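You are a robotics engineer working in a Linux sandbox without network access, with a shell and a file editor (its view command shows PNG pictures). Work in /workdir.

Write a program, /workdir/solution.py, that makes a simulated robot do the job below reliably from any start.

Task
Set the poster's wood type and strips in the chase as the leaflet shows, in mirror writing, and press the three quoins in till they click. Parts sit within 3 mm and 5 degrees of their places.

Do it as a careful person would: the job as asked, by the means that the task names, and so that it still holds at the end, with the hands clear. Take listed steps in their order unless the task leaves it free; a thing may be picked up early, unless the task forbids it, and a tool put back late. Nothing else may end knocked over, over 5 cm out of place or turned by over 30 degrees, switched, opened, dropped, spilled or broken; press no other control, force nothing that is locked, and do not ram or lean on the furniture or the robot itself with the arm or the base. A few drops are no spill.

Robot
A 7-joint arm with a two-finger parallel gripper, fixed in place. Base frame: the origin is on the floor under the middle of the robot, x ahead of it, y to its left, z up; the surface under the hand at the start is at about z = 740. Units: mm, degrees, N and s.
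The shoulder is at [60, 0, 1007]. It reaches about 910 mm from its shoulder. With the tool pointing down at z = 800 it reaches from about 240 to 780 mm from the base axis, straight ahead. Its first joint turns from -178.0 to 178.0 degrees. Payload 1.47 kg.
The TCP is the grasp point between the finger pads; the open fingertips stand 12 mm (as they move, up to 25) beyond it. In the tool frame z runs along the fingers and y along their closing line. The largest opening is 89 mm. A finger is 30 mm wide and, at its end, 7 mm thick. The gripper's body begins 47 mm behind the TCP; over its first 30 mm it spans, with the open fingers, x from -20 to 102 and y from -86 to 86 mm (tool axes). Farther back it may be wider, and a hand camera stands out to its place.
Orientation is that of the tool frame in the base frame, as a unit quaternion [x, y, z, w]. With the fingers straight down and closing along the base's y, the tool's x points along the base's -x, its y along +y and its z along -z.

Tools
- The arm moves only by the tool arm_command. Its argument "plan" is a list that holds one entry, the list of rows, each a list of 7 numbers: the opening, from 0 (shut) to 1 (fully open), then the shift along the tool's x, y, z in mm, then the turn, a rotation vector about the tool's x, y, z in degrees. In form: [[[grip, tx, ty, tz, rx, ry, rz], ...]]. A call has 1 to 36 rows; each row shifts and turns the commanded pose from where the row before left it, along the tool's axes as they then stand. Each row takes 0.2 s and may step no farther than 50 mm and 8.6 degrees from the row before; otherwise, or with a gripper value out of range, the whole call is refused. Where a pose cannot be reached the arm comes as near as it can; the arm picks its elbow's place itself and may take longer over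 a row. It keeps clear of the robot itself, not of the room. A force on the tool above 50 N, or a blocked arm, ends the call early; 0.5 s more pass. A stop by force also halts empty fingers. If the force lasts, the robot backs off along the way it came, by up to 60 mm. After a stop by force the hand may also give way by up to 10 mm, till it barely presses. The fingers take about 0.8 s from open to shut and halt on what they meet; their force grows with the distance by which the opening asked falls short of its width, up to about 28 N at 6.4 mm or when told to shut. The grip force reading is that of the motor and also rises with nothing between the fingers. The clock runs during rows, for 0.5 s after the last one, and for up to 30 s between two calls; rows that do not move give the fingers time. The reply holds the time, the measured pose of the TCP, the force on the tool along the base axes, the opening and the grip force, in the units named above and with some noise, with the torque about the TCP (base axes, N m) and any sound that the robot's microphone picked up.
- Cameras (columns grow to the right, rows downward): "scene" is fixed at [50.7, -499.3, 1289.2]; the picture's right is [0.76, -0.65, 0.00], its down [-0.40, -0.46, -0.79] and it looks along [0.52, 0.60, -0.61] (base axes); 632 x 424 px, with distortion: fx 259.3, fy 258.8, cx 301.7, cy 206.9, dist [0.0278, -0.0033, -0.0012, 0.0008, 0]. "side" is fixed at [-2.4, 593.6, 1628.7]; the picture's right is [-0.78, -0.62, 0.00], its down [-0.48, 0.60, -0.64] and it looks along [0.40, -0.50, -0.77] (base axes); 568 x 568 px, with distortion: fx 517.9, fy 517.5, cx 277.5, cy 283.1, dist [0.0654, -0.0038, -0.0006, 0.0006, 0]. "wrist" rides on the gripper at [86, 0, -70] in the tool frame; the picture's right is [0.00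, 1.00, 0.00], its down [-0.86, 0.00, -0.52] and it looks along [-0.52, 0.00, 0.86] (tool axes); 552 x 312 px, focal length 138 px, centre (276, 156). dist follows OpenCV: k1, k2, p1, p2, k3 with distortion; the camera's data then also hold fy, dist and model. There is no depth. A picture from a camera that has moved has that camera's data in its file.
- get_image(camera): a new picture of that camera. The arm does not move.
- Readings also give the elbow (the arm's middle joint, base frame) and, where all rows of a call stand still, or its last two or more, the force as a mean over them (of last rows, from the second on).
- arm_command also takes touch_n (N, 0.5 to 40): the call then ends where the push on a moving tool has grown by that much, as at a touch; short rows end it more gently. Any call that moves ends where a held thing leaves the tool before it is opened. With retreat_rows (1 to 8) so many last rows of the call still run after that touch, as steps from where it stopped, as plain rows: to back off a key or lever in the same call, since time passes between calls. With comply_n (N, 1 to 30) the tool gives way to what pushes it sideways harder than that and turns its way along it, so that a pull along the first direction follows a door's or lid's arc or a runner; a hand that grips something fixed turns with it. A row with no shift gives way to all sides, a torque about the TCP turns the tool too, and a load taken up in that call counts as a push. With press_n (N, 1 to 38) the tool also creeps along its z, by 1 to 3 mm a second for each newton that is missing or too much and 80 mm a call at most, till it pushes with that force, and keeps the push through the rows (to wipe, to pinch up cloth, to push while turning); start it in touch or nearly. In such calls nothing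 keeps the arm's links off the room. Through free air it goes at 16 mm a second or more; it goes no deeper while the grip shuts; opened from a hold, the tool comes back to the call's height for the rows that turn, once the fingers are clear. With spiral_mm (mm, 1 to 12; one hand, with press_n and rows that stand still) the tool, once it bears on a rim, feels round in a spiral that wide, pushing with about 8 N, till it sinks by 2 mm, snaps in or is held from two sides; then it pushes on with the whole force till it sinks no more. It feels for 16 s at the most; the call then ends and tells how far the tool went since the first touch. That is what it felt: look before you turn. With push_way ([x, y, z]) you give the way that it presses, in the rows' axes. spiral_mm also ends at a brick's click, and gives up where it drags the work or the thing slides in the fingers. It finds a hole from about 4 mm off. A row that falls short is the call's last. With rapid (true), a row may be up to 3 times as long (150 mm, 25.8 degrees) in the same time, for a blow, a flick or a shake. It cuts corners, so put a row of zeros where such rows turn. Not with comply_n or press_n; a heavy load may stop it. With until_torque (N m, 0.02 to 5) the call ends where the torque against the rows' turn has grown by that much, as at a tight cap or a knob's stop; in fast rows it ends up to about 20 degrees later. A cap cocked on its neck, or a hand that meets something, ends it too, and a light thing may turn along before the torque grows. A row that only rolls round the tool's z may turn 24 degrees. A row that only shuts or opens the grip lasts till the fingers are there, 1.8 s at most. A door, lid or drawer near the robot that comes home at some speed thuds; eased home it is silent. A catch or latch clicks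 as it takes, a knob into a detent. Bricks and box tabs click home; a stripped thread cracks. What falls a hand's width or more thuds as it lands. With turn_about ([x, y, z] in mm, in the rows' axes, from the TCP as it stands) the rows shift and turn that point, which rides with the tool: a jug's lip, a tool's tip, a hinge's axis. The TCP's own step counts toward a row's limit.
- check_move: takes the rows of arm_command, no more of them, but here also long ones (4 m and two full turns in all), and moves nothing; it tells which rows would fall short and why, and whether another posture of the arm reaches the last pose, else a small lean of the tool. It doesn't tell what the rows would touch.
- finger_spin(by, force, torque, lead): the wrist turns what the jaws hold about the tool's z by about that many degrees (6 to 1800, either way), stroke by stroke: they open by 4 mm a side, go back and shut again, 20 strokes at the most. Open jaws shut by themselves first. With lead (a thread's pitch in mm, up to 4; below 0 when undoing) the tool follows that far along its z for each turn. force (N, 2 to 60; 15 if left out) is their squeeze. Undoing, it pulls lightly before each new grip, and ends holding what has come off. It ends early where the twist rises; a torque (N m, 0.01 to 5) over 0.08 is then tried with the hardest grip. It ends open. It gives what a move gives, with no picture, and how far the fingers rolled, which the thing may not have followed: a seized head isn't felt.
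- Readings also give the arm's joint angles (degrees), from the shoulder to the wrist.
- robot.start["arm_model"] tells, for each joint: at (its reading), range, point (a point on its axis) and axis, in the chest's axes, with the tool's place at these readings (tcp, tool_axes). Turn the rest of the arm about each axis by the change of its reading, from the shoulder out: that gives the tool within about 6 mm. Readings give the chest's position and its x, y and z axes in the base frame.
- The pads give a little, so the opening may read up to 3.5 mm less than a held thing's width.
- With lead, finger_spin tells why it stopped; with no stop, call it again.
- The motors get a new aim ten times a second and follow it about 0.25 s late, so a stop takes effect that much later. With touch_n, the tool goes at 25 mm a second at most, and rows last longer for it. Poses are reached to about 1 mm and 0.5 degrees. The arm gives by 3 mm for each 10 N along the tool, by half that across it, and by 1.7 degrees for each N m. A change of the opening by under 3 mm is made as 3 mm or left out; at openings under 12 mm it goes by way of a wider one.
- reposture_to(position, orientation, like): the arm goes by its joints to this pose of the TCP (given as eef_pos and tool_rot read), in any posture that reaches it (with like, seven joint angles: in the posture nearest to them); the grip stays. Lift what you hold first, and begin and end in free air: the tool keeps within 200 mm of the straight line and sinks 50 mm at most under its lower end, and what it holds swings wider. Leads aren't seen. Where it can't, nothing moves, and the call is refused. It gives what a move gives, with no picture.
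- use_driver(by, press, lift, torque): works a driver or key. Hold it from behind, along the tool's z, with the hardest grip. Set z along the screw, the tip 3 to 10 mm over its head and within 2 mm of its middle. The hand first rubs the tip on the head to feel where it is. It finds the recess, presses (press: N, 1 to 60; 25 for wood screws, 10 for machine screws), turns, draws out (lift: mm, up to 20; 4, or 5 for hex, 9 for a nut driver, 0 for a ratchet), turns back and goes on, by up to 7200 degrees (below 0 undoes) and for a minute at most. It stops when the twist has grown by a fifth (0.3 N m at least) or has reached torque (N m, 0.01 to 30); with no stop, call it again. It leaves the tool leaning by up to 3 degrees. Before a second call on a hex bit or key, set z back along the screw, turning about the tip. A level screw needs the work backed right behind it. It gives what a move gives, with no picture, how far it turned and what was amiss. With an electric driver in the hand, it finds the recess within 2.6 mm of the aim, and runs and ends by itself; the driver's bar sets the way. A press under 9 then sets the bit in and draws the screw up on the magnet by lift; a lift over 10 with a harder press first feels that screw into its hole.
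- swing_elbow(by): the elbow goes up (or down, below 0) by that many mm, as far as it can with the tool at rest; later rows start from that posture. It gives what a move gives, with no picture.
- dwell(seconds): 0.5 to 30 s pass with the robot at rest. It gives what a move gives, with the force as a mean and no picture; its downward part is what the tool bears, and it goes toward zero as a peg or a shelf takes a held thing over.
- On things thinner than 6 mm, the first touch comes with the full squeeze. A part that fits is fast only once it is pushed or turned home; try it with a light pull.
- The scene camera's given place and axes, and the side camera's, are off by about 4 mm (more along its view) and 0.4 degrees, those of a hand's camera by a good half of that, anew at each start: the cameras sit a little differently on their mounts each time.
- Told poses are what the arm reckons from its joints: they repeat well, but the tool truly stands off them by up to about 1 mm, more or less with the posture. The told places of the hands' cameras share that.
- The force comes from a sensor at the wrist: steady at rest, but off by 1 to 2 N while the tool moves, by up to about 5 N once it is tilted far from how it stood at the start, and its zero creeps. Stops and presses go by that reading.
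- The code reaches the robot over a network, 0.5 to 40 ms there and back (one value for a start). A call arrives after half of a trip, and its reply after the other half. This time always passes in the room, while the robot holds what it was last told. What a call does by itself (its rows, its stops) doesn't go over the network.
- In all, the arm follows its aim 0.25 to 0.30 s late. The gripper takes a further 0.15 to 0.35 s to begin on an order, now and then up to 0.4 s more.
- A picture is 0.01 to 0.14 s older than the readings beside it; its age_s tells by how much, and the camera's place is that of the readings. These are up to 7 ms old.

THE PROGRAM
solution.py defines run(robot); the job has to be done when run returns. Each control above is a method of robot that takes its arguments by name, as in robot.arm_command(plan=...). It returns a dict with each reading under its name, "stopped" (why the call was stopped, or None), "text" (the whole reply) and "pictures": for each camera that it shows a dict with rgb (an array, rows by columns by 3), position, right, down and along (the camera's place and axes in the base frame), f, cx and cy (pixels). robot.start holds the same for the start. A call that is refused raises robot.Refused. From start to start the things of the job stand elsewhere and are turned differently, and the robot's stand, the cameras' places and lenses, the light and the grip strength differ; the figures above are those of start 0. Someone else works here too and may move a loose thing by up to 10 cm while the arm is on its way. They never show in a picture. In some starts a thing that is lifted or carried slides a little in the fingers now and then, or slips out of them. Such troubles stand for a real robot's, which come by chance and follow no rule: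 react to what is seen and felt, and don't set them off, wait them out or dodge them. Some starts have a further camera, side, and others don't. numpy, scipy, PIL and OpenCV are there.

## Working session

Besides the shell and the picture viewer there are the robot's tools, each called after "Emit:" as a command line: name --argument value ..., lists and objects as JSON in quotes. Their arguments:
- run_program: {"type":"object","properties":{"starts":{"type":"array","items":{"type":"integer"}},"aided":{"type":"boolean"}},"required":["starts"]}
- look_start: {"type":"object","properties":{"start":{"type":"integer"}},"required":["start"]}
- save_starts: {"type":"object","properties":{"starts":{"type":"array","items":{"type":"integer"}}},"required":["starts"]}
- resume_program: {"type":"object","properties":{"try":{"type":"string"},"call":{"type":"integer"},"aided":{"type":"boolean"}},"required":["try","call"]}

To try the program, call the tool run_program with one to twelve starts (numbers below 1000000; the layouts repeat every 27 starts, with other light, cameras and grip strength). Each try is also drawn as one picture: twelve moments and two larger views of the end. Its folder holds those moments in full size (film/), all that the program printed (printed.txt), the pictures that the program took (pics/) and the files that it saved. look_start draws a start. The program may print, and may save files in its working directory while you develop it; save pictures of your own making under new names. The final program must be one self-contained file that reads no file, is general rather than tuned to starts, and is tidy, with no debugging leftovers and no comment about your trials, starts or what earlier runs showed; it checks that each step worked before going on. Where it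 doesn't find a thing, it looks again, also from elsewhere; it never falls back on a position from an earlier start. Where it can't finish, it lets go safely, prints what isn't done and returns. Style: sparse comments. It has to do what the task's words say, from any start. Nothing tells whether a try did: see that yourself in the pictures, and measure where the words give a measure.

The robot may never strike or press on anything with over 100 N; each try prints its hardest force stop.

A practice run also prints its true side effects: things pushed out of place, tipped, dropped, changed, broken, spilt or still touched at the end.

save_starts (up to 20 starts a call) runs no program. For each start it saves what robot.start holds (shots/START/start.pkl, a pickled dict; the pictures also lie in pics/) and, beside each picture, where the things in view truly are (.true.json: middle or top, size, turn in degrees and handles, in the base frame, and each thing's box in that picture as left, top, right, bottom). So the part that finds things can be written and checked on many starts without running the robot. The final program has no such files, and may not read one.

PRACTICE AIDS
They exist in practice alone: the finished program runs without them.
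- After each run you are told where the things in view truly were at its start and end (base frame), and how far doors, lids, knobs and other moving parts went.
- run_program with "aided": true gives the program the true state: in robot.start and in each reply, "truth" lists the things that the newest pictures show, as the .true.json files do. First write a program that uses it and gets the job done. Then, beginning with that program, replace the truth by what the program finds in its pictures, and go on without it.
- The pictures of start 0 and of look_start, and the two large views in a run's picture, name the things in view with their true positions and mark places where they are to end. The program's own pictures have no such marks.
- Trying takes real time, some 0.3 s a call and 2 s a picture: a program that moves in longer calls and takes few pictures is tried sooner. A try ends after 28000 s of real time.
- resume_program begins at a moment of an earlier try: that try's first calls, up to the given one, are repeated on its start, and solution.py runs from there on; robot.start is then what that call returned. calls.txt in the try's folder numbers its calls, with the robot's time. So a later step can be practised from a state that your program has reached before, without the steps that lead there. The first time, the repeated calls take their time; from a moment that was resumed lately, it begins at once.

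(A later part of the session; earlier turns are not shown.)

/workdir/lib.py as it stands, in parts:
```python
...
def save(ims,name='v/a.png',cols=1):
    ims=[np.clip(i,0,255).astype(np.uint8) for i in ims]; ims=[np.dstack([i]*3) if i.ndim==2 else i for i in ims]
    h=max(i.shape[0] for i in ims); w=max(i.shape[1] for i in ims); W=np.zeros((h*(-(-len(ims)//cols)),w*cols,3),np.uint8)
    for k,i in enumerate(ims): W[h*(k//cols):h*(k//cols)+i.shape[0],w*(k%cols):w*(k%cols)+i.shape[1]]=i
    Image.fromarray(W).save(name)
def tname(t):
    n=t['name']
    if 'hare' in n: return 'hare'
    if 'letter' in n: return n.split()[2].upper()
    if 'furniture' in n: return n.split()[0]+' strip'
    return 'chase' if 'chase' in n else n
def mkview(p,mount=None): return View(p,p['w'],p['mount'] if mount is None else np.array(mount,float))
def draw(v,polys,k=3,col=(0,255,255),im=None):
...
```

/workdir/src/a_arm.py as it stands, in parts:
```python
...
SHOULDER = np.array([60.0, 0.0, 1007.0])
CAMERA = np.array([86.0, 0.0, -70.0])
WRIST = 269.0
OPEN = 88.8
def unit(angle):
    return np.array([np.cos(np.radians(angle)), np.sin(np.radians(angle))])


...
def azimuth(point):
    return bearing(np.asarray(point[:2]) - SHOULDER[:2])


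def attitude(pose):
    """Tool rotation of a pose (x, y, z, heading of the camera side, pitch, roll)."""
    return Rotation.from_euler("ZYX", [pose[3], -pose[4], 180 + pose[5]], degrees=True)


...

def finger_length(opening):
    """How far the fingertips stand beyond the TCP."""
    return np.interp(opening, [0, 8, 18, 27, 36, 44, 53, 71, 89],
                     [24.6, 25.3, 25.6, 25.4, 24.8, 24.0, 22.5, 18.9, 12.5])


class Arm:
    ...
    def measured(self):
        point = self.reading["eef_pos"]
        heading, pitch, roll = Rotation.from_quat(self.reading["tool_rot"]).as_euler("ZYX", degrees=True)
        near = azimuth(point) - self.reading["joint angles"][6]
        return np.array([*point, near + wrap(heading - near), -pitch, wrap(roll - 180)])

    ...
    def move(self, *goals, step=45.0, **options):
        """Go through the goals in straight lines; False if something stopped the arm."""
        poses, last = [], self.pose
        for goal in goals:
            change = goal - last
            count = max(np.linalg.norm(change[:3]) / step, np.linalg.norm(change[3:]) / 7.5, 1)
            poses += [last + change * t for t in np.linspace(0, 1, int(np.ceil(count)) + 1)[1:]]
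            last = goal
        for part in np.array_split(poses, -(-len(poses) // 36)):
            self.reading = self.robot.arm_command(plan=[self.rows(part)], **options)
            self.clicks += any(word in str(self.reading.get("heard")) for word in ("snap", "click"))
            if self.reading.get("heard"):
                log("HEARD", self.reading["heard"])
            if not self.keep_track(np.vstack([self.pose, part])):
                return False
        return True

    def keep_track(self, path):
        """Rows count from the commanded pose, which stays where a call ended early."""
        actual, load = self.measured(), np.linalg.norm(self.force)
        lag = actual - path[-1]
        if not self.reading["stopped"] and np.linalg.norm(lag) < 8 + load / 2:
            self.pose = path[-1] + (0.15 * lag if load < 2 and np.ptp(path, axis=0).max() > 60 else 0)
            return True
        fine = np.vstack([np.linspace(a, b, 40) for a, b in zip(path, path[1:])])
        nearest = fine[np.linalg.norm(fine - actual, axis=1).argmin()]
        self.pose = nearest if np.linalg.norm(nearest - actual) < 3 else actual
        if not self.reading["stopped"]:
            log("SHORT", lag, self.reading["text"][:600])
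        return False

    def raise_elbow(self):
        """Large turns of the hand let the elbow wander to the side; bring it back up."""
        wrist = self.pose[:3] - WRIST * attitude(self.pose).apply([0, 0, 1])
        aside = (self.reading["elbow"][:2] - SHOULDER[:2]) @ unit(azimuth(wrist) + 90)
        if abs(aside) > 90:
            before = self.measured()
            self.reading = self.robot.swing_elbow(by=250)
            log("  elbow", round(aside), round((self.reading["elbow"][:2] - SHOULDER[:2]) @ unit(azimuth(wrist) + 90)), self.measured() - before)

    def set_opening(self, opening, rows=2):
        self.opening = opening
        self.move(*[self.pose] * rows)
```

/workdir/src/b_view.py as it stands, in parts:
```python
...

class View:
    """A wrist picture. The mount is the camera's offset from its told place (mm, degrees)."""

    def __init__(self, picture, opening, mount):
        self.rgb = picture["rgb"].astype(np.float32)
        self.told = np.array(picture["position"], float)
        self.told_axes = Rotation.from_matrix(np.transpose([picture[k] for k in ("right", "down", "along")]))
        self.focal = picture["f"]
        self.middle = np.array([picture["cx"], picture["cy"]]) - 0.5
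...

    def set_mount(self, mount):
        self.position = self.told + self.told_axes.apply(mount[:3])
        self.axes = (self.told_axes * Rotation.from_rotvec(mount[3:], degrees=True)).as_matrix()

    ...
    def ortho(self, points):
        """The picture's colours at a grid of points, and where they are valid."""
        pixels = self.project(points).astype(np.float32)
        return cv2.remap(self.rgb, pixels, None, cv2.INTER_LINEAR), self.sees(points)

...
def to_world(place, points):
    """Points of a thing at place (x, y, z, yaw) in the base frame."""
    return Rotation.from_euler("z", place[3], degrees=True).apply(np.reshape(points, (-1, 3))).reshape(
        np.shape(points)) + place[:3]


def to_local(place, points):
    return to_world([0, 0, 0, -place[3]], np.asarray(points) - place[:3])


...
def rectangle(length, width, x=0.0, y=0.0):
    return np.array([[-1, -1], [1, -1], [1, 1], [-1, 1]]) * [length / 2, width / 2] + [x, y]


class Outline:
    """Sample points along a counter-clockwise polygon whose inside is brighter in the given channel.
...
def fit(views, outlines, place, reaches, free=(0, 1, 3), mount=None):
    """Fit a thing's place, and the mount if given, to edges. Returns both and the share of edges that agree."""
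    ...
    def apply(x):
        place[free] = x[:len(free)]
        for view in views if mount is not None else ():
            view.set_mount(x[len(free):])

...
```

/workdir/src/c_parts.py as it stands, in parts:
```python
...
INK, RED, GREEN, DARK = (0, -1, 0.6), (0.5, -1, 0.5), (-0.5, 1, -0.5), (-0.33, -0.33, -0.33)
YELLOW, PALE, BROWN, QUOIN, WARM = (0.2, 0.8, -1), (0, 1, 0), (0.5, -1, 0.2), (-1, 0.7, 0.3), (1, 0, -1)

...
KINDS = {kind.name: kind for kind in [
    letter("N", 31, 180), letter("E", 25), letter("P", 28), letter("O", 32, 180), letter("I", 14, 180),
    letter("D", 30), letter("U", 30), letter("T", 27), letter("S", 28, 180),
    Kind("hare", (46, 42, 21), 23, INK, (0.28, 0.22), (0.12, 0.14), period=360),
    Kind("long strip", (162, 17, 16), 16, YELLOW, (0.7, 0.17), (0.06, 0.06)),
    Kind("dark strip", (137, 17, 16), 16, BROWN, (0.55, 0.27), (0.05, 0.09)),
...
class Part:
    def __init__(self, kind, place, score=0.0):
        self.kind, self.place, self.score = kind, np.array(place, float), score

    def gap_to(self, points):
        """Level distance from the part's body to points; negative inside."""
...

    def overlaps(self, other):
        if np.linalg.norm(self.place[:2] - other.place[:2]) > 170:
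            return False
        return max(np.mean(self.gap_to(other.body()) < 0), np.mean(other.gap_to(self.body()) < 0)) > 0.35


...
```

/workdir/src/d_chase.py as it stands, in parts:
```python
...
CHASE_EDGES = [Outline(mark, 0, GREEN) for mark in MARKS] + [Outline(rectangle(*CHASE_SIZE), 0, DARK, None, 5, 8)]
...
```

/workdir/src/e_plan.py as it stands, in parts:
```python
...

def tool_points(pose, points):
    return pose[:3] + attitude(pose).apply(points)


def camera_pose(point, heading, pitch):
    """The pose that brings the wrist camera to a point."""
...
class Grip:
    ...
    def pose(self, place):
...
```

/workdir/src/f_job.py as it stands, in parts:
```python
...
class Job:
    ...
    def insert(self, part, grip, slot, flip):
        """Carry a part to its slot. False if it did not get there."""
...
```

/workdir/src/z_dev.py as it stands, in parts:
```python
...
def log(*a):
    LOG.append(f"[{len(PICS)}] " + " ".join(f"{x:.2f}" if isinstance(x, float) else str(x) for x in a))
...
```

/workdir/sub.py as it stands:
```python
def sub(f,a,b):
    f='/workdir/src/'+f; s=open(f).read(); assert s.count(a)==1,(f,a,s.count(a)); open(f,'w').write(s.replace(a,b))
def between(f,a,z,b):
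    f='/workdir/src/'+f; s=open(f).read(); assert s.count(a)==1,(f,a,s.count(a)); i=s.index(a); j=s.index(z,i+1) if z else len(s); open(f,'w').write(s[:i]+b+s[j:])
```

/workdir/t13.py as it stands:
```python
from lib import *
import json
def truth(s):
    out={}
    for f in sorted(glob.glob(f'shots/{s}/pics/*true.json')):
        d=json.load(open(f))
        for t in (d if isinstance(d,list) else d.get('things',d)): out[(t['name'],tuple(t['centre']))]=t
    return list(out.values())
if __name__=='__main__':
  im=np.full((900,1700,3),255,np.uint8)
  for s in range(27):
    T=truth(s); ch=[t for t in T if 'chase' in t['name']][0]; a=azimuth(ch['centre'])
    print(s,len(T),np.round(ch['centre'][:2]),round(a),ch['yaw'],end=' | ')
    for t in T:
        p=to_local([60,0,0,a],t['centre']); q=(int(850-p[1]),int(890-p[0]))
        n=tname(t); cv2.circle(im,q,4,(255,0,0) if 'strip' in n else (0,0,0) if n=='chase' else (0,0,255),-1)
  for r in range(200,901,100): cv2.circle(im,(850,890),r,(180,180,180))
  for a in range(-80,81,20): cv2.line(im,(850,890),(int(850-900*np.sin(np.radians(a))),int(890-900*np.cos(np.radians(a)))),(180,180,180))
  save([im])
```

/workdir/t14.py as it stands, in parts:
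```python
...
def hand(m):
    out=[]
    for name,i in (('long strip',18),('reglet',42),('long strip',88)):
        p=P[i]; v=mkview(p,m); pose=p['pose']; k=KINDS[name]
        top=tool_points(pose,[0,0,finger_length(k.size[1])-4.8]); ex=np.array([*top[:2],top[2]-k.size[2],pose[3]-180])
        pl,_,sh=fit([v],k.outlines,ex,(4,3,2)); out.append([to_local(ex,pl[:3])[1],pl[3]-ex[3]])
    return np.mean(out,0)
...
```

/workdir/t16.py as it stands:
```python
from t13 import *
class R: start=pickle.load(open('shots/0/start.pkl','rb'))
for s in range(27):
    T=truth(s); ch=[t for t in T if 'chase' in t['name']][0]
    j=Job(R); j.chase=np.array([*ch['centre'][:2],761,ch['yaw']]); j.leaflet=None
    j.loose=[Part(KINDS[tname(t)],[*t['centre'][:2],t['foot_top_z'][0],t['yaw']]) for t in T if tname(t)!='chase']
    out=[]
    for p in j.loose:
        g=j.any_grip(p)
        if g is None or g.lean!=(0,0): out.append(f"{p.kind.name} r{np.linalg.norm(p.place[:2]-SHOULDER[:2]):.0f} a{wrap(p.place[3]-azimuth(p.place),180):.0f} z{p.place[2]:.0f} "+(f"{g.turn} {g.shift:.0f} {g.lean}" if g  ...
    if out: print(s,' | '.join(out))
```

```bash
cd /workdir && cat > t18.py <<'E'
from lib import *
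for s in (1,5):
    P=pickle.load(open(f'runs/014_start{s}/p.pkl','rb'))
    d=np.array([p['position']-tool_points(p['pose'],CAMERA) for p in P])
    A=[attitude(p['pose']).inv()*mkview(p).told_axes for p in P]
    M=Rotation.concatenate(A).mean()
    r=np.array([(mkview(p).told_axes*(attitude(p['pose'])*M).inv()).as_rotvec(degrees=True) for p in P])
    print(s,M.as_rotvec(degrees=True),r.mean(0),r.std(0))
    for i in [0,1,2,3,4,5,6,17,18,21,22,92,93,94,95,96]: print('  ',i,P[i]['pose'].round(0),d[i],r[i])
    # joint fit: world bias + tool offset
    X=np.vstack([np.c_[np.eye(3),attitude(p['pose']).as_matrix()] for p in P]); c=np.linalg.lstsq(X,d.ravel(),rcond=None)[0]; print(c,(d.ravel()-X@c).reshape(-1,3).std(0))
st=pickle.load(open('shots/1/start.pkl','rb')); print({k:v for k,v in st.items() if k in('eef_pos','tool_rot','chest position')}, st['pictures']['wrist']['position'])
E
python3 t18.py
```

```text
1 [-24.4  -24.41  87.55] [0.01 0.02 0.  ] [0.04 0.05 0.04]
   0 [ 372.   27. 1030.    5.   26.   -0.] [-1.15  1.39 -0.94] [0.02 0.09 0.03]
   1 [ 281.  222. 1029.   45.   26.    0.] [-1.32  1.2  -0.52] [ 0.03 -0.08  0.02]
   2 [470.  99. 913.  14.  22.   0.] [-1.34  1.43 -0.67] [-0.03  0.    0.01]
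   3 [573. 174. 846.  19.  -0.   0.] [-1.16  1.26 -0.36] [-0.01 -0.02  0.07]
   4 [ 574.  118.  870. -117.   -0.    0.] [-0.54  1.52 -0.52] [-0.01  0.1  -0.03]
   5 [574.  63. 880.   7.   0.   0.] [-1.35  1.2  -0.41] [-0.05  0.01  0.01]
   6 [574. 118. 850. 143.  -0.   0.] [-0.24  1.64 -0.55] [-0.03 -0.05 -0.07]
   17 [541.  28. 812. -17.   0.   0.] [-1.33  1.25 -0.41] [ 0.06  0.05 -0.04]
   18 [532.  24. 840. -17.   0.  -0.] [-1.25  1.74 -0.63] [-0.01  0.05  0.06]
   21 [509. 134. 811.  73.  -0.   0.] [-1.01  1.18 -0.36] [-0.07 -0.1   0.02]
   22 [501. 129. 840.  73.   0.  -0.] [-0.71  0.93 -0.57] [-0.05  0.08 -0.05]
   92 [584. 196. 841. -17.  -0.   0.] [-1.    1.37 -0.5 ] [-0.03 -0.    0.02]
   93 [584. 195. 841. -17.  -0.   0.] [-1.    1.27 -0.6 ] [ 0.01 -0.03  0.  ]
   94 [585. 195. 842. -17.  -0.   0.] [-1.2   1.27 -0.5 ] [0.04 0.01 0.01]
   95 [584. 194. 842. -17.   0.   0.] [-1.17  1.57 -0.64] [-0.06  0.04 -0.02]
   96 [ 364. -155.  844.   25.    0.    0.] [-1.01  1.27 -0.54] [-0.05  0.02  0.03]
[-0.81  1.36 -0.9  -0.34  0.02 -0.36] [0.18 0.17 0.16]
5 [-24.43 -24.39  87.56] [-0.03  0.04  0.  ] [0.05 0.05 0.04]
   0 [ 372.   27. 1029.    5.   26.    0.] [-0.86  1.18 -0.65] [0.1  0.08 0.03]
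   1 [ 280.  222. 1029.   45.   26.   -0.] [-0.38  1.05 -0.68] [0.06 0.03 0.07]
   2 [438.  56. 913.   8.  22.   0.] [-0.94  1.12 -0.7 ] [0.06 0.01 0.09]
   3 [542. 128. 846.  15.  -0.   0.] [-0.37  1.2  -0.56] [-0.04 -0.02 -0.03]
   4 [ 542.   72.  871. -122.   -0.   -0.] [-0.3   1.65 -0.17] [-0.1   0.01 -0.01]
   5 [542.  17. 881.   2.   0.  -0.] [-0.3   1.31 -0.47] [0.01 0.04 0.01]
   6 [542.  72. 851. 138.  -0.   0.] [-0.07  1.12 -0.4 ] [ 0.02  0.08 -0.02]
   17 [635.  86. 812. -78.  -0.  -0.] [-0.25  1.88 -0.47] [-0.1   0.04  0.02]
   18 [642.  81. 841. -78.  -0.   0.] [-0.69  1.75 -0.69] [-0.05 -0.03 -0.06]
   21 [560.   8. 812.  12.  -0.   0.] [-0.52  1.47 -0.13] [-0.07 -0.01 -0.02]
   22 [566.   4. 841.  12.   0.  -0.] [-0.72  1.16 -0.45] [0.03 0.07 0.  ]
   92 [460.  49. 812. -78.  -0.   0.] [-0.27  1.8  -0.25] [-0.08  0.02  0.04]
   93 [467.  45. 841. -78.  -0.   0.] [-0.3   2.17 -0.45] [-0.09  0.01  0.09]
   94 [468.  46. 841. -78.  -0.   0.] [-0.33  1.61 -0.76] [-0.03  0.03 -0.02]
   95 [467.  45. 840. -78.  -0.   0.] [-0.48  2.04 -0.5 ] [-0.1   0.02 -0.03]
   96 [467.  45. 840. -78.  -0.  -0.] [-0.42  1.98 -0.47] [-0.01 -0.07  0.05]
[-0.3   1.49 -0.81 -0.35  0.02 -0.34] [0.18 0.18 0.17]
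{'eef_pos': [399.5, 233.8, 1083.2], 'tool_rot': [0.0, 1.0, 0.0, 0.0], 'chest position': [0.1, 0.0, 1006.9]} [ 312.8  235.3 1152.6]
```

```bash
cd /workdir
cat > t19.py <<'E'
from lib import *
import re
# inspect cases from logs
cases=[]
for r in ['013_start0']+[f'014_start{s}' for s in range(1,7)]:
    P=pickle.load(open(f'runs/{r}/p.pkl','rb')); L=open(f'runs/{r}/log.txt').read().split('\n')
    name=None
    for l in L:
        m=re.match(r'\[(\d+)\] ([A-Za-z][\w ]*?) \[',l)
        if m and m[2] in KINDS: name=m[2]
        m=re.match(r'\[(\d+)\]\s+seen \[(.*?)\]',l)
        if m: cases.append((r,name,[P[int(m[1])-2],P[int(m[1])-1]],np.array(m[2].split(),float)))
pickle.dump(cases,open('cases.pkl','wb'))
def adaptive(kind,views,place):
    d=[]
    for v in views:
        c=[]
        for spots in (kind.inside,kind.outside):
            rgb,seen=v.ortho(to_world(place,spots)[None]); c.append(np.median(rgb[0][seen[0]>0],0))
        d.append(c[0]-c[1])
    return np.mean(d,0)
for r,name,ps,pl in cases:
    if name!='dark strip': continue
    k=KINDS[name]; views=[mkview(p) for p in ps]; d=adaptive(k,views,pl); out=[]
    for w in (BROWN,(0.3,-1,0.1),(0,-1,0),(-.5,-.5,0),tuple(d/np.abs(d).max())):
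        p,_,sh=fit(views,[Outline(k.face[0],16,w,None,2,1.5)],pl,(4,3,2),free=(0,1,2,3))
        out.append(f"{sh:.2f} {p[2]:.1f} {to_local(pl,p[:3])[0]:+.1f}")
    print(r,d.round(0),' | '.join(out))
E
python3 t19.py
cat > t20.py <<'E'
from lib import *
for r in [f'014_start{s}' for s in (1,3,5,6)]:
    P=pickle.load(open(f'runs/{r}/p.pkl','rb')); out=[]
    for i,p in enumerate(P[:-1]):
        if 'held' in p:
            pl,_,sh=fit([mkview(p)],CHASE_EDGES,p['chase'],(4,3,2))
            ref=P[min(i+2,len(P)-1)]['chase']; d=to_local(ref,pl[:3])
            out.append(f"{p['held'][:5]} {sh:.2f} {d[0]:+.1f} {d[1]:+.1f} {pl[3]-ref[3]:+.1f}")
    print(r,' | '.join(out))
E
python3 t20.py
```

```text
013_start0 [ -4. -15. -14.] 0.84 744.3 -0.1 | 0.85 744.5 -0.1 | 0.81 744.6 -0.1 | 0.67 748.0 -3.9 | 0.82 744.5 -0.0
013_start0 [-19. -25. -19.] 0.94 743.4 +0.1 | 0.98 743.5 +0.0 | 0.97 743.5 +0.0 | 0.96 743.5 -0.0 | 0.97 743.5 +0.0
014_start1 [ 6. -6. -7.] 0.38 740.3 -0.6 | 0.52 743.0 -3.4 | 0.56 746.3 -6.6 | 0.45 752.0 -12.3 | 0.87 742.9 -3.4
014_start1 [ -1. -14. -10.] 0.56 742.5 +0.1 | 0.59 742.5 +0.1 | 0.62 742.7 +0.1 | 0.58 742.6 +0.1 | 0.73 743.2 +0.0
014_start1 [ 6. -8. -7.] 0.56 740.8 -1.1 | 0.63 741.0 -1.3 | 0.65 743.4 -3.7 | 0.39 756.7 -17.0 | 0.91 743.1 -3.6
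014_start2 [-13. -22. -16.] 0.88 743.5 -0.0 | 0.83 743.6 -0.0 | 0.79 743.6 -0.1 | 0.71 743.7 -0.1 | 0.75 744.0 -0.5
014_start3 [ -7. -20. -17.] 0.84 743.9 -0.0 | 0.81 744.0 -0.1 | 0.79 744.0 -0.1 | 0.66 744.1 -0.1 | 0.79 744.0 -0.1
014_start3 [-26. -36. -26.] 0.96 743.4 +0.0 | 0.97 743.5 +0.0 | 0.97 743.5 -0.0 | 0.95 743.6 -0.0 | 0.96 743.5 -0.0
014_start4 [-25. -31. -22.] 0.89 744.2 -0.0 | 0.95 744.3 -0.1 | 0.94 744.3 -0.1 | 0.92 744.4 -0.2 | 0.93 744.4 -0.2
014_start5 [18.  2. -1.] 0.35 742.9 +0.1 | 0.46 743.3 -0.1 | 0.50 743.7 -0.4 | 0.43 750.8 -1.9 | 0.92 741.3 -3.1
014_start5 [ 6. -6. -8.] 0.45 743.4 +0.3 | 0.58 743.9 +0.1 | 0.57 745.0 -0.9 | 0.50 746.9 -2.8 | 0.79 743.9 -0.1
014_start5 [10. -4. -6.] 0.53 741.8 -1.1 | 0.63 741.9 -1.1 | 0.67 742.1 -1.2 | 0.45 742.3 -1.2 | 0.86 743.7 +0.5
014_start6 [-17. -26. -18.] 0.84 743.6 -0.0 | 0.81 743.9 -0.1 | 0.72 744.3 -0.1 | 0.61 744.3 -0.1 | 0.69 744.4 -0.1
014_start6 [-28. -33. -22.] 0.99 743.3 +0.1 | 0.99 743.4 +0.0 | 0.99 743.4 +0.0 | 0.99 743.5 +0.0 | 0.99 743.5 +0.0
014_start1 dark  0.61 -0.1 -0.2 +0.0 | long  0.79 -0.2 -0.0 -0.2 | hare 0.96 -0.8 +0.3 +0.3 | N 0.86 +0.0 +0.4 -0.2 | E 0.76 +0.0 +0.4 -0.2 | P 0.81 -0.0 +0.1 -0.2 | O 0.91 -0.3 +0.8 -0.4 | regle 0.84 +0.1 -0.1 +0.0 | O 0.88 -0.1 -0.2 +0.1 | I 0.81 -0.2 +0.1 +0.1 | D 0.74 -0.4 -0.2 +0.2 | U 0.83 +0.1 -0.4 +0.1 | T 0.88 +0.2 -0.4 -0.0 | S 0.86 -0.4 -0.7 +0.2 | rule 0.82 -0.4 -0.1 +0.0 | long  0.79 +0.0 -0.1 +0.0 | dark  0.67 +0.1 +0.3 -0.1 | short 0.73 -0.2 +0.1 +0.0 | short 0.70 -0.6 -0.7 -0.0 | long  0.68 -0.8 +0.5 +0.2
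014_start3 dark  0.71 +0.0 -0.2 +0.0 | long  0.89 +0.0 -0.0 +0.0 | hare 0.89 +0.5 -0.1 +0.2 | N 0.86 +0.3 -0.1 +0.1 | E 0.94 -0.1 +0.1 -0.1 | P 0.87 -0.2 +0.5 +0.1 | O 0.95 -0.2 +0.5 -0.1 | regle 0.95 +0.1 -0.3 +0.0 | O 0.99 -0.4 +0.3 +0.1 | I 0.86 -0.3 +0.1 +0.1 | D 0.92 +0.0 -0.1 +0.2 | U 0.85 -0.2 +0.0 -0.1 | T 0.91 +0.4 -0.2 +0.1 | S 0.98 -0.1 -0.6 +0.3 | rule 0.99 -0.4 -0.0 -0.0 | long  0.98 +0.1 +0.1 +0.0 | dark  0.71 -0.0 -0.0 +0.1 | short 0.99 -0.1 +0.3 +0.1
014_start5 dark  0.59 +0.1 -0.7 -0.0 | long  0.74 +0.3 -0.2 -0.1 | hare 0.89 +0.9 -0.3 -0.2 | N 0.69 -0.4 -0.3 +0.1 | E 0.84 -0.2 -0.2 +0.0 | P 0.86 -0.0 +0.1 +0.0 | O 0.89 -0.1 -0.0 +0.2 | regle 0.87 -0.1 -0.2 +0.0 | O 0.97 -0.2 -0.3 -0.0 | I 0.79 -0.2 +0.5 +0.4 | D 0.69 +0.1 -0.1 -0.1 | U 0.86 -0.5 +0.1 +0.1 | T 0.86 -0.2 -0.4 -0.0 | S 0.86 -0.1 -0.1 -0.0 | rule 0.78 -0.1 +0.1 +0.0 | long  0.76 +0.1 -0.0 -0.0 | dark  0.61 +0.0 +0.5 +0.1 | short 0.89 -0.4 +0.0 -0.2 | short 0.94 -0.1 +0.2 +0.0 | long  0.50 +0.3 +0.6 +0.4 | long  0.64 +0.1 -0.2 +0.1
014_start6 dark  0.89 +0.2 +0.1 -0.0 | long  0.97 -0.2 +0.1 +0.1 | hare 0.98 +0.2 +0.4 +0.3 | N 0.94 -0.1 -0.4 +0.0 | E 0.97 -0.0 +0.1 -0.0 | P 0.95 +0.0 +0.4 -0.0 | O 0.93 +0.1 -0.1 +0.0 | regle 1.00 +0.2 -0.4 +0.0 | O 1.00 -0.1 -0.1 +0.1 | I 0.76 +0.4 -0.2 -0.2 | D 0.88 +0.1 +0.0 -0.0 | U 0.98 -0.1 -0.1 +0.0 | T 0.94 -0.1 -0.3 +0.1 | S 0.97 +0.2 +0.1 +0.0 | rule 1.00 +0.1 -0.1 -0.0 | long  0.99 +0.1 -0.1 +0.0 | dark  0.90 -0.2 +0.1 -0.0 | short 1.00 -0.7 +0.1 -0.1 | short 0.97 -0.2 +0.1 +0.0 | long  0.87 +0.2 +0.1 -0.1
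```

```bash
cd /workdir && cat > t21.py <<'E'
from lib import *
cases=pickle.load(open('cases.pkl','rb')); D=[c for c in cases if c[1]=='dark strip']
ims=[]
for i in (2,9):
    for p in D[i][2]: ims.append(cv2.resize(p['rgb'][10:250,176:376].astype(np.float32)*1.4,None,fx=2.5,fy=2.5,interpolation=cv2.INTER_CUBIC))
save(ims,cols=4)
E
python3 t21.py
```

```text
(no output)
```

View /workdir/v/a.png

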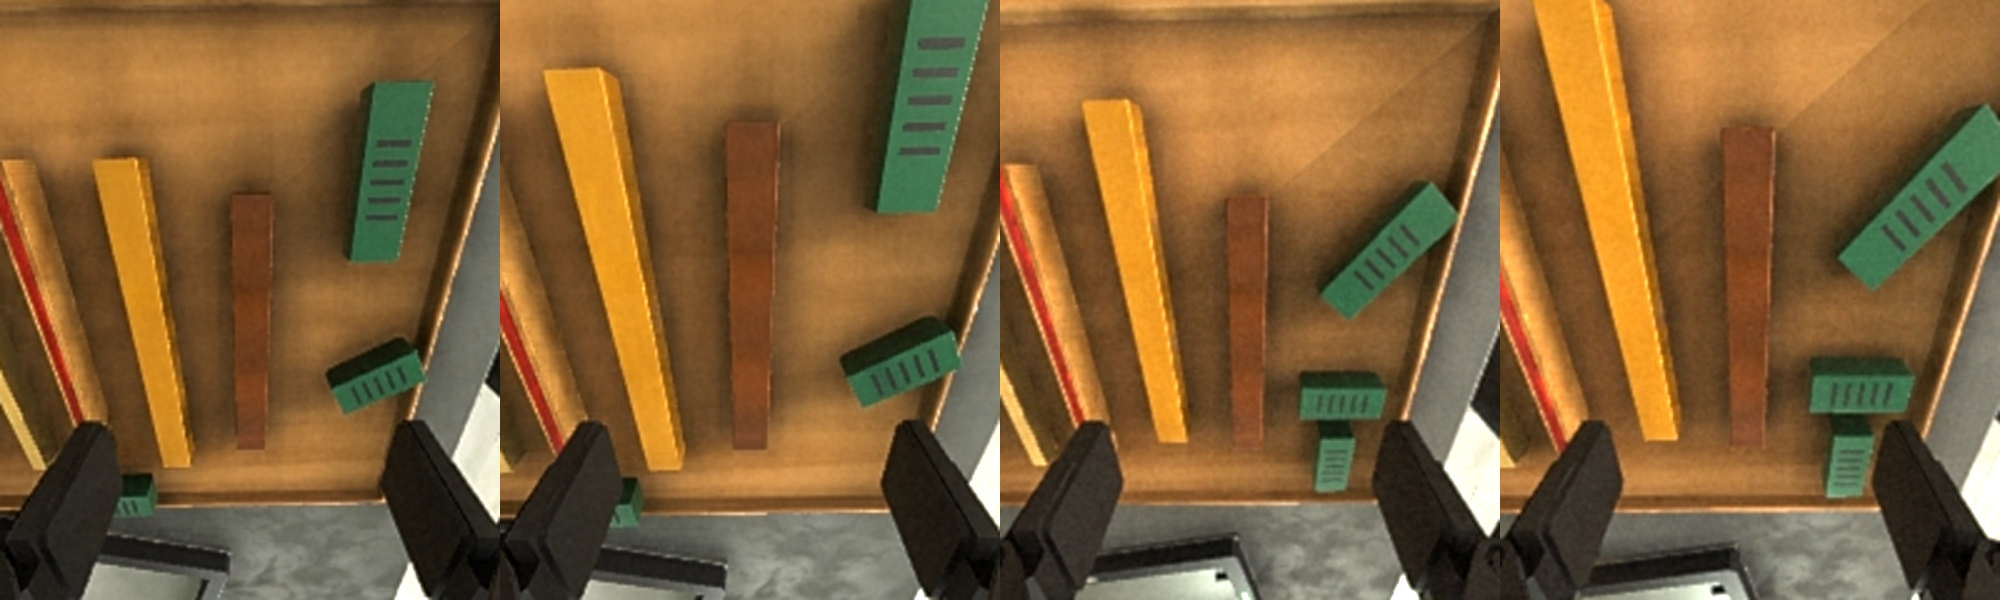

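```bash
cd /workdir && cat > t19.py <<'E'
from lib import *
cases=pickle.load(open('cases.pkl','rb'))
def cols(kind,views,place):
    d=[]
    for v in views:
        c=[]
        for spots in (kind.inside,kind.outside):
            rgb,seen=v.ortho(to_world(place,spots)[None]); c.append(np.median(rgb[0][seen[0]>0],0))
        d.append(c)
    return np.mean(d,0)
for nm in ('dark strip','reglet','long strip'):
  res=[]
  for r,name,ps,pl in cases:
    if name!=nm: continue
    k=KINDS[name]; views=[mkview(p) for p in ps]; i,o=cols(k,views,pl); d=i-o; oh=o/np.linalg.norm(o); out=[]
    ws=[k.weights,np.multiply(k.weights,2.5)]+[d-a*(d@oh)*oh for a in (0,.6,.85,1)]
    ws=ws[:2]+[w*40/(w@d) for w in ws[2:]]
    for w in ws:
        p,_,sh=fit(views,[Outline(k.face[0],16,tuple(w),None,2,1.5)],pl,(4,3,2),free=(0,1,2,3))
        out.append((sh,p[2]-740,to_local(pl,p[:3])[0]))
    res.append(out)
    if nm=='dark strip': print(r,i.round(0),o.round(0),' | '.join("%.2f %.1f %+.1f"%x for x in out))
  res=np.array(res); z=res[...,1]; e=np.minimum(abs(z-3.7),abs(z+.3))
  print(nm,'min share',res[...,0].min(0),'mean',res[...,0].mean(0),'zerr',e.mean(0),e.max(0))
E
python3 t19.py
```

```text
013_start0 [85. 45. 20.] [90. 60. 33.] 0.84 4.3 -0.1 | 0.92 4.3 +0.0 | 0.82 4.5 -0.0 | 0.87 4.5 -0.0 | 0.90 4.4 +0.0 | 0.93 4.2 +0.1
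013_start0 [75. 40. 18.] [94. 64. 36.] 0.94 3.4 +0.1 | 0.99 3.4 +0.1 | 0.97 3.5 +0.0 | 0.98 3.5 +0.0 | 0.98 3.4 +0.0 | 0.99 3.3 +0.1
014_start1 [82. 46. 22.] [77. 52. 29.] 0.38 0.3 -0.6 | 0.87 2.9 -3.3 | 0.88 2.9 -3.4 | 0.88 2.8 -3.3 | 0.88 2.8 -3.3 | 0.88 2.7 -3.3
014_start1 [88. 49. 25.] [88. 62. 35.] 0.56 2.5 +0.1 | 0.82 2.7 +0.1 | 0.74 3.5 +0.0 | 0.79 3.2 +0.0 | 0.84 2.8 +0.0 | 0.86 2.6 +0.1
014_start1 [86. 49. 24.] [80. 56. 31.] 0.56 0.8 -1.1 | 0.94 2.9 -3.5 | 0.92 3.1 -3.6 | 0.94 2.9 -3.6 | 0.94 2.8 -3.6 | 0.94 2.7 -3.6
014_start2 [90. 52. 24.] [103.  74.  40.] 0.88 3.5 -0.0 | 0.92 3.5 -0.0 | 0.75 4.0 -0.5 | 0.80 3.6 -0.1 | 0.84 3.5 -0.0 | 0.91 3.3 +0.0
014_start3 [94. 53. 23.] [101.  73.  40.] 0.84 3.9 -0.0 | 0.91 3.9 -0.0 | 0.79 4.0 -0.1 | 0.84 3.9 -0.1 | 0.89 3.8 -0.1 | 0.94 3.6 -0.0
014_start3 [95. 53. 24.] [121.  90.  50.] 0.96 3.4 +0.0 | 0.97 3.4 +0.0 | 0.96 3.5 -0.0 | 0.96 3.5 -0.0 | 0.97 3.4 +0.0 | 0.99 3.2 +0.1
014_start4 [70. 40. 18.] [95. 71. 41.] 0.89 4.2 -0.0 | 0.99 4.2 -0.1 | 0.93 4.3 -0.2 | 0.95 4.3 -0.1 | 0.97 4.2 -0.1 | 0.99 4.0 +0.0
014_start5 [92. 51. 26.] [74. 49. 27.] 0.35 2.9 +0.1 | 0.81 2.9 +0.0 | 0.95 1.2 -3.4 | 0.93 -0.5 -0.5 | 0.78 -2.7 -0.4 | 0.83 2.7 +0.1
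014_start5 [79. 45. 22.] [73. 51. 31.] 0.45 3.4 +0.3 | 0.81 3.7 +0.0 | 0.82 4.0 -0.2 | 0.83 3.8 -0.1 | 0.83 3.7 -0.1 | 0.84 3.5 -0.0
014_start5 [95. 53. 26.] [85. 58. 32.] 0.53 1.8 -1.1 | 0.90 1.7 -1.0 | 0.90 0.8 -1.0 | 0.91 1.2 -0.9 | 0.94 1.3 -0.9 | 0.94 1.5 -1.0
014_start6 [96. 53. 23.] [113.  78.  41.] 0.84 3.6 -0.0 | 0.95 3.7 -0.0 | 0.69 4.4 -0.1 | 0.75 4.3 -0.1 | 0.87 3.9 -0.1 | 0.96 3.6 -0.0
014_start6 [90. 49. 22.] [118.  82.  44.] 0.99 3.3 +0.1 | 1.00 3.3 +0.1 | 0.99 3.5 +0.0 | 0.99 3.4 +0.0 | 1.00 3.4 +0.0 | 1.00 3.3 +0.1
dark strip min share [0.35 0.81 0.69 0.75 0.78 0.83] mean [0.72 0.91 0.87 0.89 0.9  0.93] zerr [0.61 0.56 0.57 0.5  0.67 0.63] [1.86 1.97 1.53 1.48 2.41 1.75]
reglet min share [0.98 0.98 0.98 0.98 0.98 0.98] mean [1. 1. 1. 1. 1. 1.] zerr [0.45 0.45 0.45 0.45 0.45 0.47] [1.21 1.21 1.2  1.2  1.2  1.28]
long strip min share [0.96 0.96 0.94 0.96 0.8  0.62] mean [1.   1.   0.99 0.99 0.98 0.92] zerr [0.59 0.59 0.69 0.66 0.58 0.88] [1.75 1.75 1.48 1.44 1.49 2.02]
```

```bash
cd /workdir && cat > t21.py <<'E'
from lib import *
ims=[]
for s in range(27):
    f=sorted(glob.glob(f'shots/{s}/pics/*wrist.png'))[0]
    ims.append(cv2.resize(np.array(Image.open(f).convert('RGB'))[:230,60:492],None,fx=.6,fy=.6,interpolation=cv2.INTER_AREA))
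save(ims,cols=6)
E
python3 t21.py; python3 t16.py; ls runs/009* -d | tr '\n' ' '; ls runs/009_start109
```

```text
1 O r836 a47 z740 90 0 (40, 0) | O r771 a-66 z744 90 0 (-15, 0)
2 O r797 a-15 z740 180 0 (20, 0)
3 O r765 a-71 z740 90 6 (-10, 0)
4 O r755 a84 z744 90 0 (10, 0) | long strip r828 a89 z740 0 0 (0, -24)
5 O r799 a15 z740 0 0 (20, 0)
6 O r858 a1 z740 0 -6 (30, 0) | hare r749 a57 z744 90 0 (-10, 0) | long strip r825 a-51 z740 0 -32 (40, 0)
8 O r754 a57 z740 90 0 (-10, 0)
10 long strip r754 a-80 z740 180 0 (0, -8)
11 O r760 a80 z740 270 0 (10, 0)
13 O r725 a29 z744 90 0 (-5, 0) | O r835 a-47 z740 270 0 (40, 0)
14 O r806 a-30 z740 180 0 (25, 0)
15 O r731 a-15 z744 0 0 (-5, 0) | hare r724 a48 z744 180 0 (-5, 0) | long strip r756 a-79 z740 0 32 (0, -8)
16 O r769 a56 z740 90 0 (-15, 0)
17 O r768 a26 z740 180 0 (-15, 0) | long strip r768 a-69 z740 180 32 (-15, -4)
18 O r748 a-9 z740 0 0 (10, 0)
20 O r794 a52 z744 90 -6 (20, 0) | hare r735 a48 z744 0 9 (-5, 0) | O r731 a-28 z744 180 0 (-5, 0) | long strip r751 a-72 z744 180 32 (-5, -4)
21 O r755 a64 z744 90 0 (-10, 0) | O r785 a87 z740 270 0 (15, 0)
22 O r817 a5 z740 180 -6 (20, 0) | P r752 a-89 z744 270 0 (10, 0) | O r738 a27 z740 180 0 (-5, 0)
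23 O r762 a39 z744 0 0 (-15, 0) | hare r729 a43 z744 270 0 (-5, 0)
25 O r795 a62 z740 270 0 (20, 0)
26 O r801 a-33 z744 0 -6 (20, 0) | hare r762 a52 z744 270 9 (-10, 0) | O r764 a-27 z744 180 6 (-10, 0) | long strip r726 a-75 z744 180 32 (-5, 0)
runs/009_start109 runs/009_start110 runs/009_start113 runs/009_start121 runs/009_start122 runs/009_start124 runs/009_start126 runs/009_start128 runs/009_start130 runs/009_start134 calls.txt
d.pkl
film
film.png
pics
printed.txt
solution.py
```

View /workdir/v/a.png

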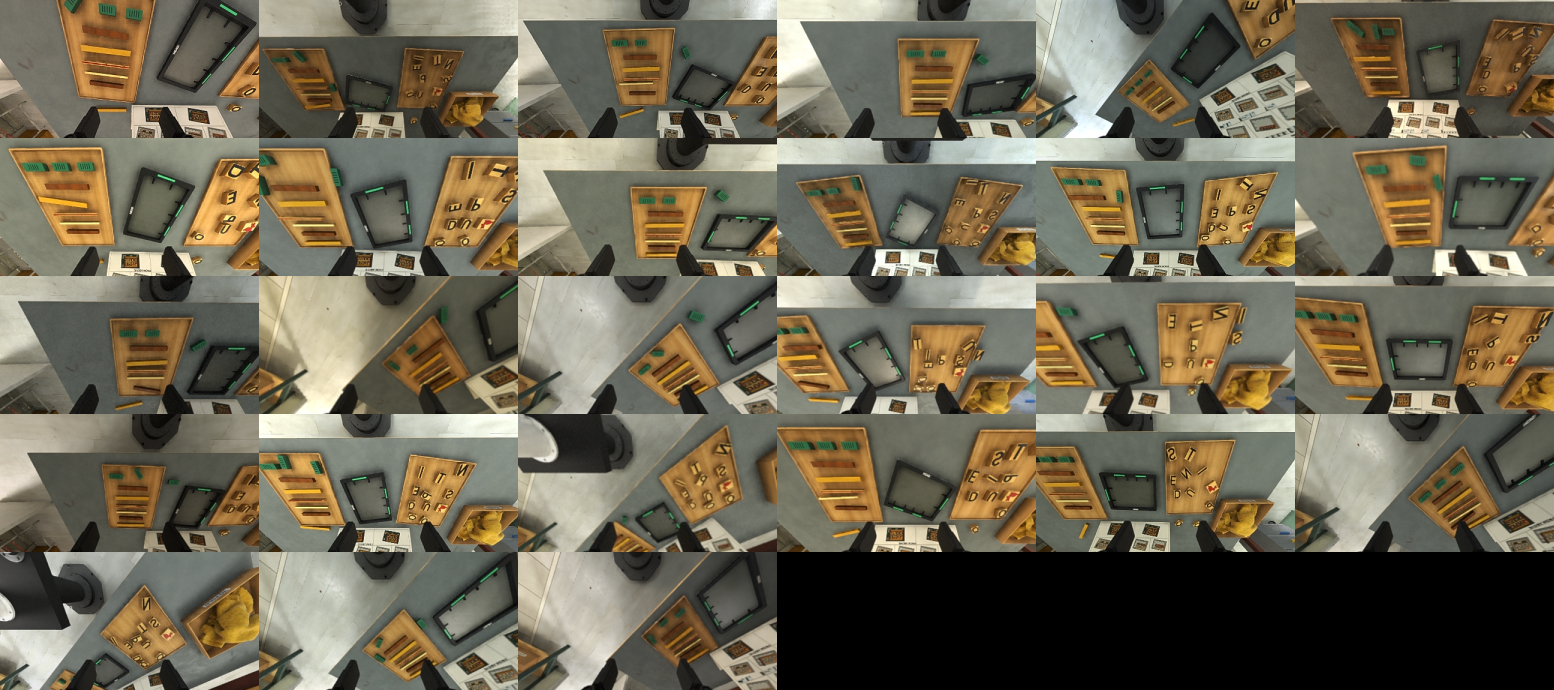

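```bash
cd /workdir && mkdir -p old && cp -r src old/src_014 && rm src/x1.py src/x2.py && python3 - <<'E'
from t13 import *
for t in truth(0)[:20]:
    if tname(t) in('chase','P','long strip'): print({k:v for k,v in t.items() if k!='box'})
E
python3 - <<'E'
import sys; sys.path.insert(0,'/workdir')
from sub import *
sub('a_arm.py','CAMERA = np.array([86.0, 0.0, -70.0])','CAMERA = np.array([85.7, 0.0, -70.3])')
sub('a_arm.py','''                log("HEARD", self.reading["heard"])
''','''                log("HEARD", self.reading["heard"])
''') if 0 else None
sub('a_arm.py','''            if self.reading.get("heard"):
                log("HEARD", self.reading["heard"])
''','''            log_reading(self)
''')
sub('a_arm.py','''        if not self.reading["stopped"]:
            log("SHORT", lag, self.reading["text"][:600])
''','''        log("SHORT", lag, self.reading["text"][:600]) if not self.reading["stopped"] else None
''')
between('a_arm.py','''            before = self.measured()
''','''    def set_opening''','''            self.reading = self.robot.swing_elbow(by=250)
            log("  elbow", round(aside), round((self.reading["elbow"][:2] - SHOULDER[:2]) @ unit(azimuth(wrist) + 90)))

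''')
sub('a_arm.py','''def finger_length(opening):''','''def tool_points(pose, points):
    return pose[:3] + attitude(pose).apply(points)


def finger_length(opening):''')
between('b_view.py','''class View:''','''    def set_mount''','''def unobstructed(aside, below, opening):
    """Whether a pixel, counted from the picture's middle, shows the room and not the hand."""
    fingers = (below > 7) & (aside > 0.55 * opening - 6) & (aside < 0.72 * opening + 16 + 0.75 * below)
    return ~fingers & (below < 88) & (below > -154) & (aside < 273)


def would_see(pose, points):
    x, y, z = (attitude(pose).inv().apply(points - pose[:3]) - CAMERA).T
    scale = 145 / (0.86 * z - 0.52 * x)
    return unobstructed(np.abs(y) * scale, (-0.86 * x - 0.52 * z) * scale, OPEN).all()


class View:
    """A wrist picture. The mount is the camera's offset from its told place (mm, degrees)."""

    def __init__(self, picture, position, opening, mount):
        self.rgb = picture["rgb"].astype(np.float32)
        self.told = position
        self.told_axes = Rotation.from_matrix(np.transpose([picture[k] for k in ("right", "down", "along")]))
        self.focal = picture["f"]
        self.middle = np.array([picture["cx"], picture["cy"]]) - 0.5
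        self.set_mount(mount)
        rows, columns = np.indices(self.rgb.shape[:2])
        self.clear = unobstructed(np.abs(columns - self.middle[0]), rows - self.middle[1], opening)
        self.channels = {}

''')
sub('c_parts.py','(0.5, -1, 0.2)','(1.3, -2, 0.1)')
sub('c_parts.py','''        self.kind, self.place, self.score = kind, np.array(place, float), score
''','''        self.kind, self.place, self.score = kind, np.array(place, float), score
        self.bumps = 0
''')
sub('c_parts.py','''    def overlaps(self, other):
        if np.linalg.norm(self.place[:2] - other.place[:2]) > 170:
''','''    def corners(self, z=0.0, margin=0.0):
        return to_world(self.place, np.c_[rectangle(*(self.kind.size[:2] + 2 * margin)), np.full(4, z)])

    def overlaps(self, other):
        if np.linalg.norm(self.place[:2] - other.place[:2]) > 170 or abs(self.place[2] - other.place[2]) > 13:
''')
E
sed -i "s/def mkview(p,mount=None): return View(p,p\['w'\]/def mkview(p,mount=None): return View(p,np.array(p['position']),p['w']/" lib.py; grep -n mkview lib.py; python3 - <<'E'
import pickle
for s in range(1,7):
    p=pickle.load(open(f'/workdir/runs/014_start{s}/p.pkl','rb'))[0]; print(p['f'],p['cx'],p['cy'],p['rgb'].shape)
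E
```

```text
{'name': 'poster chase', 'centre': [433.0, 14.0, 750.0], 'size': [245.0, 185.0, 21.0], 'yaw': 161.0, 'tilt': 0, 'foot_top_z': [740.0, 761.0]}
{'name': 'poster letter p block', 'centre': [408.0, 326.0, 756.0], 'size': [28.0, 42.0, 23.0], 'yaw': -90.0, 'tilt': 0, 'foot_top_z': [744.0, 767.0]}
{'name': 'long furniture strip', 'centre': [686.0, -318.0, 748.0], 'size': [162.0, 17.0, 16.0], 'yaw': 90.0, 'tilt': 0, 'foot_top_z': [740.0, 756.0]}
{'name': 'long furniture strip', 'centre': [419.0, -299.0, 752.0], 'size': [162.0, 17.0, 16.0], 'yaw': -96.0, 'tilt': 0, 'foot_top_z': [744.0, 760.0]}
16:def mkview(p,mount=None): return View(p,np.array(p['position']),p['w'],p['mount'] if mount is None else np.array(mount,float))
137.6 276.0 156.0 (312, 552, 3)
137.6 276.0 156.0 (312, 552, 3)
137.6 276.0 156.0 (312, 552, 3)
137.6 276.0 156.0 (312, 552, 3)
137.6 276.0 156.0 (312, 552, 3)
137.6 276.0 156.0 (312, 552, 3)
```

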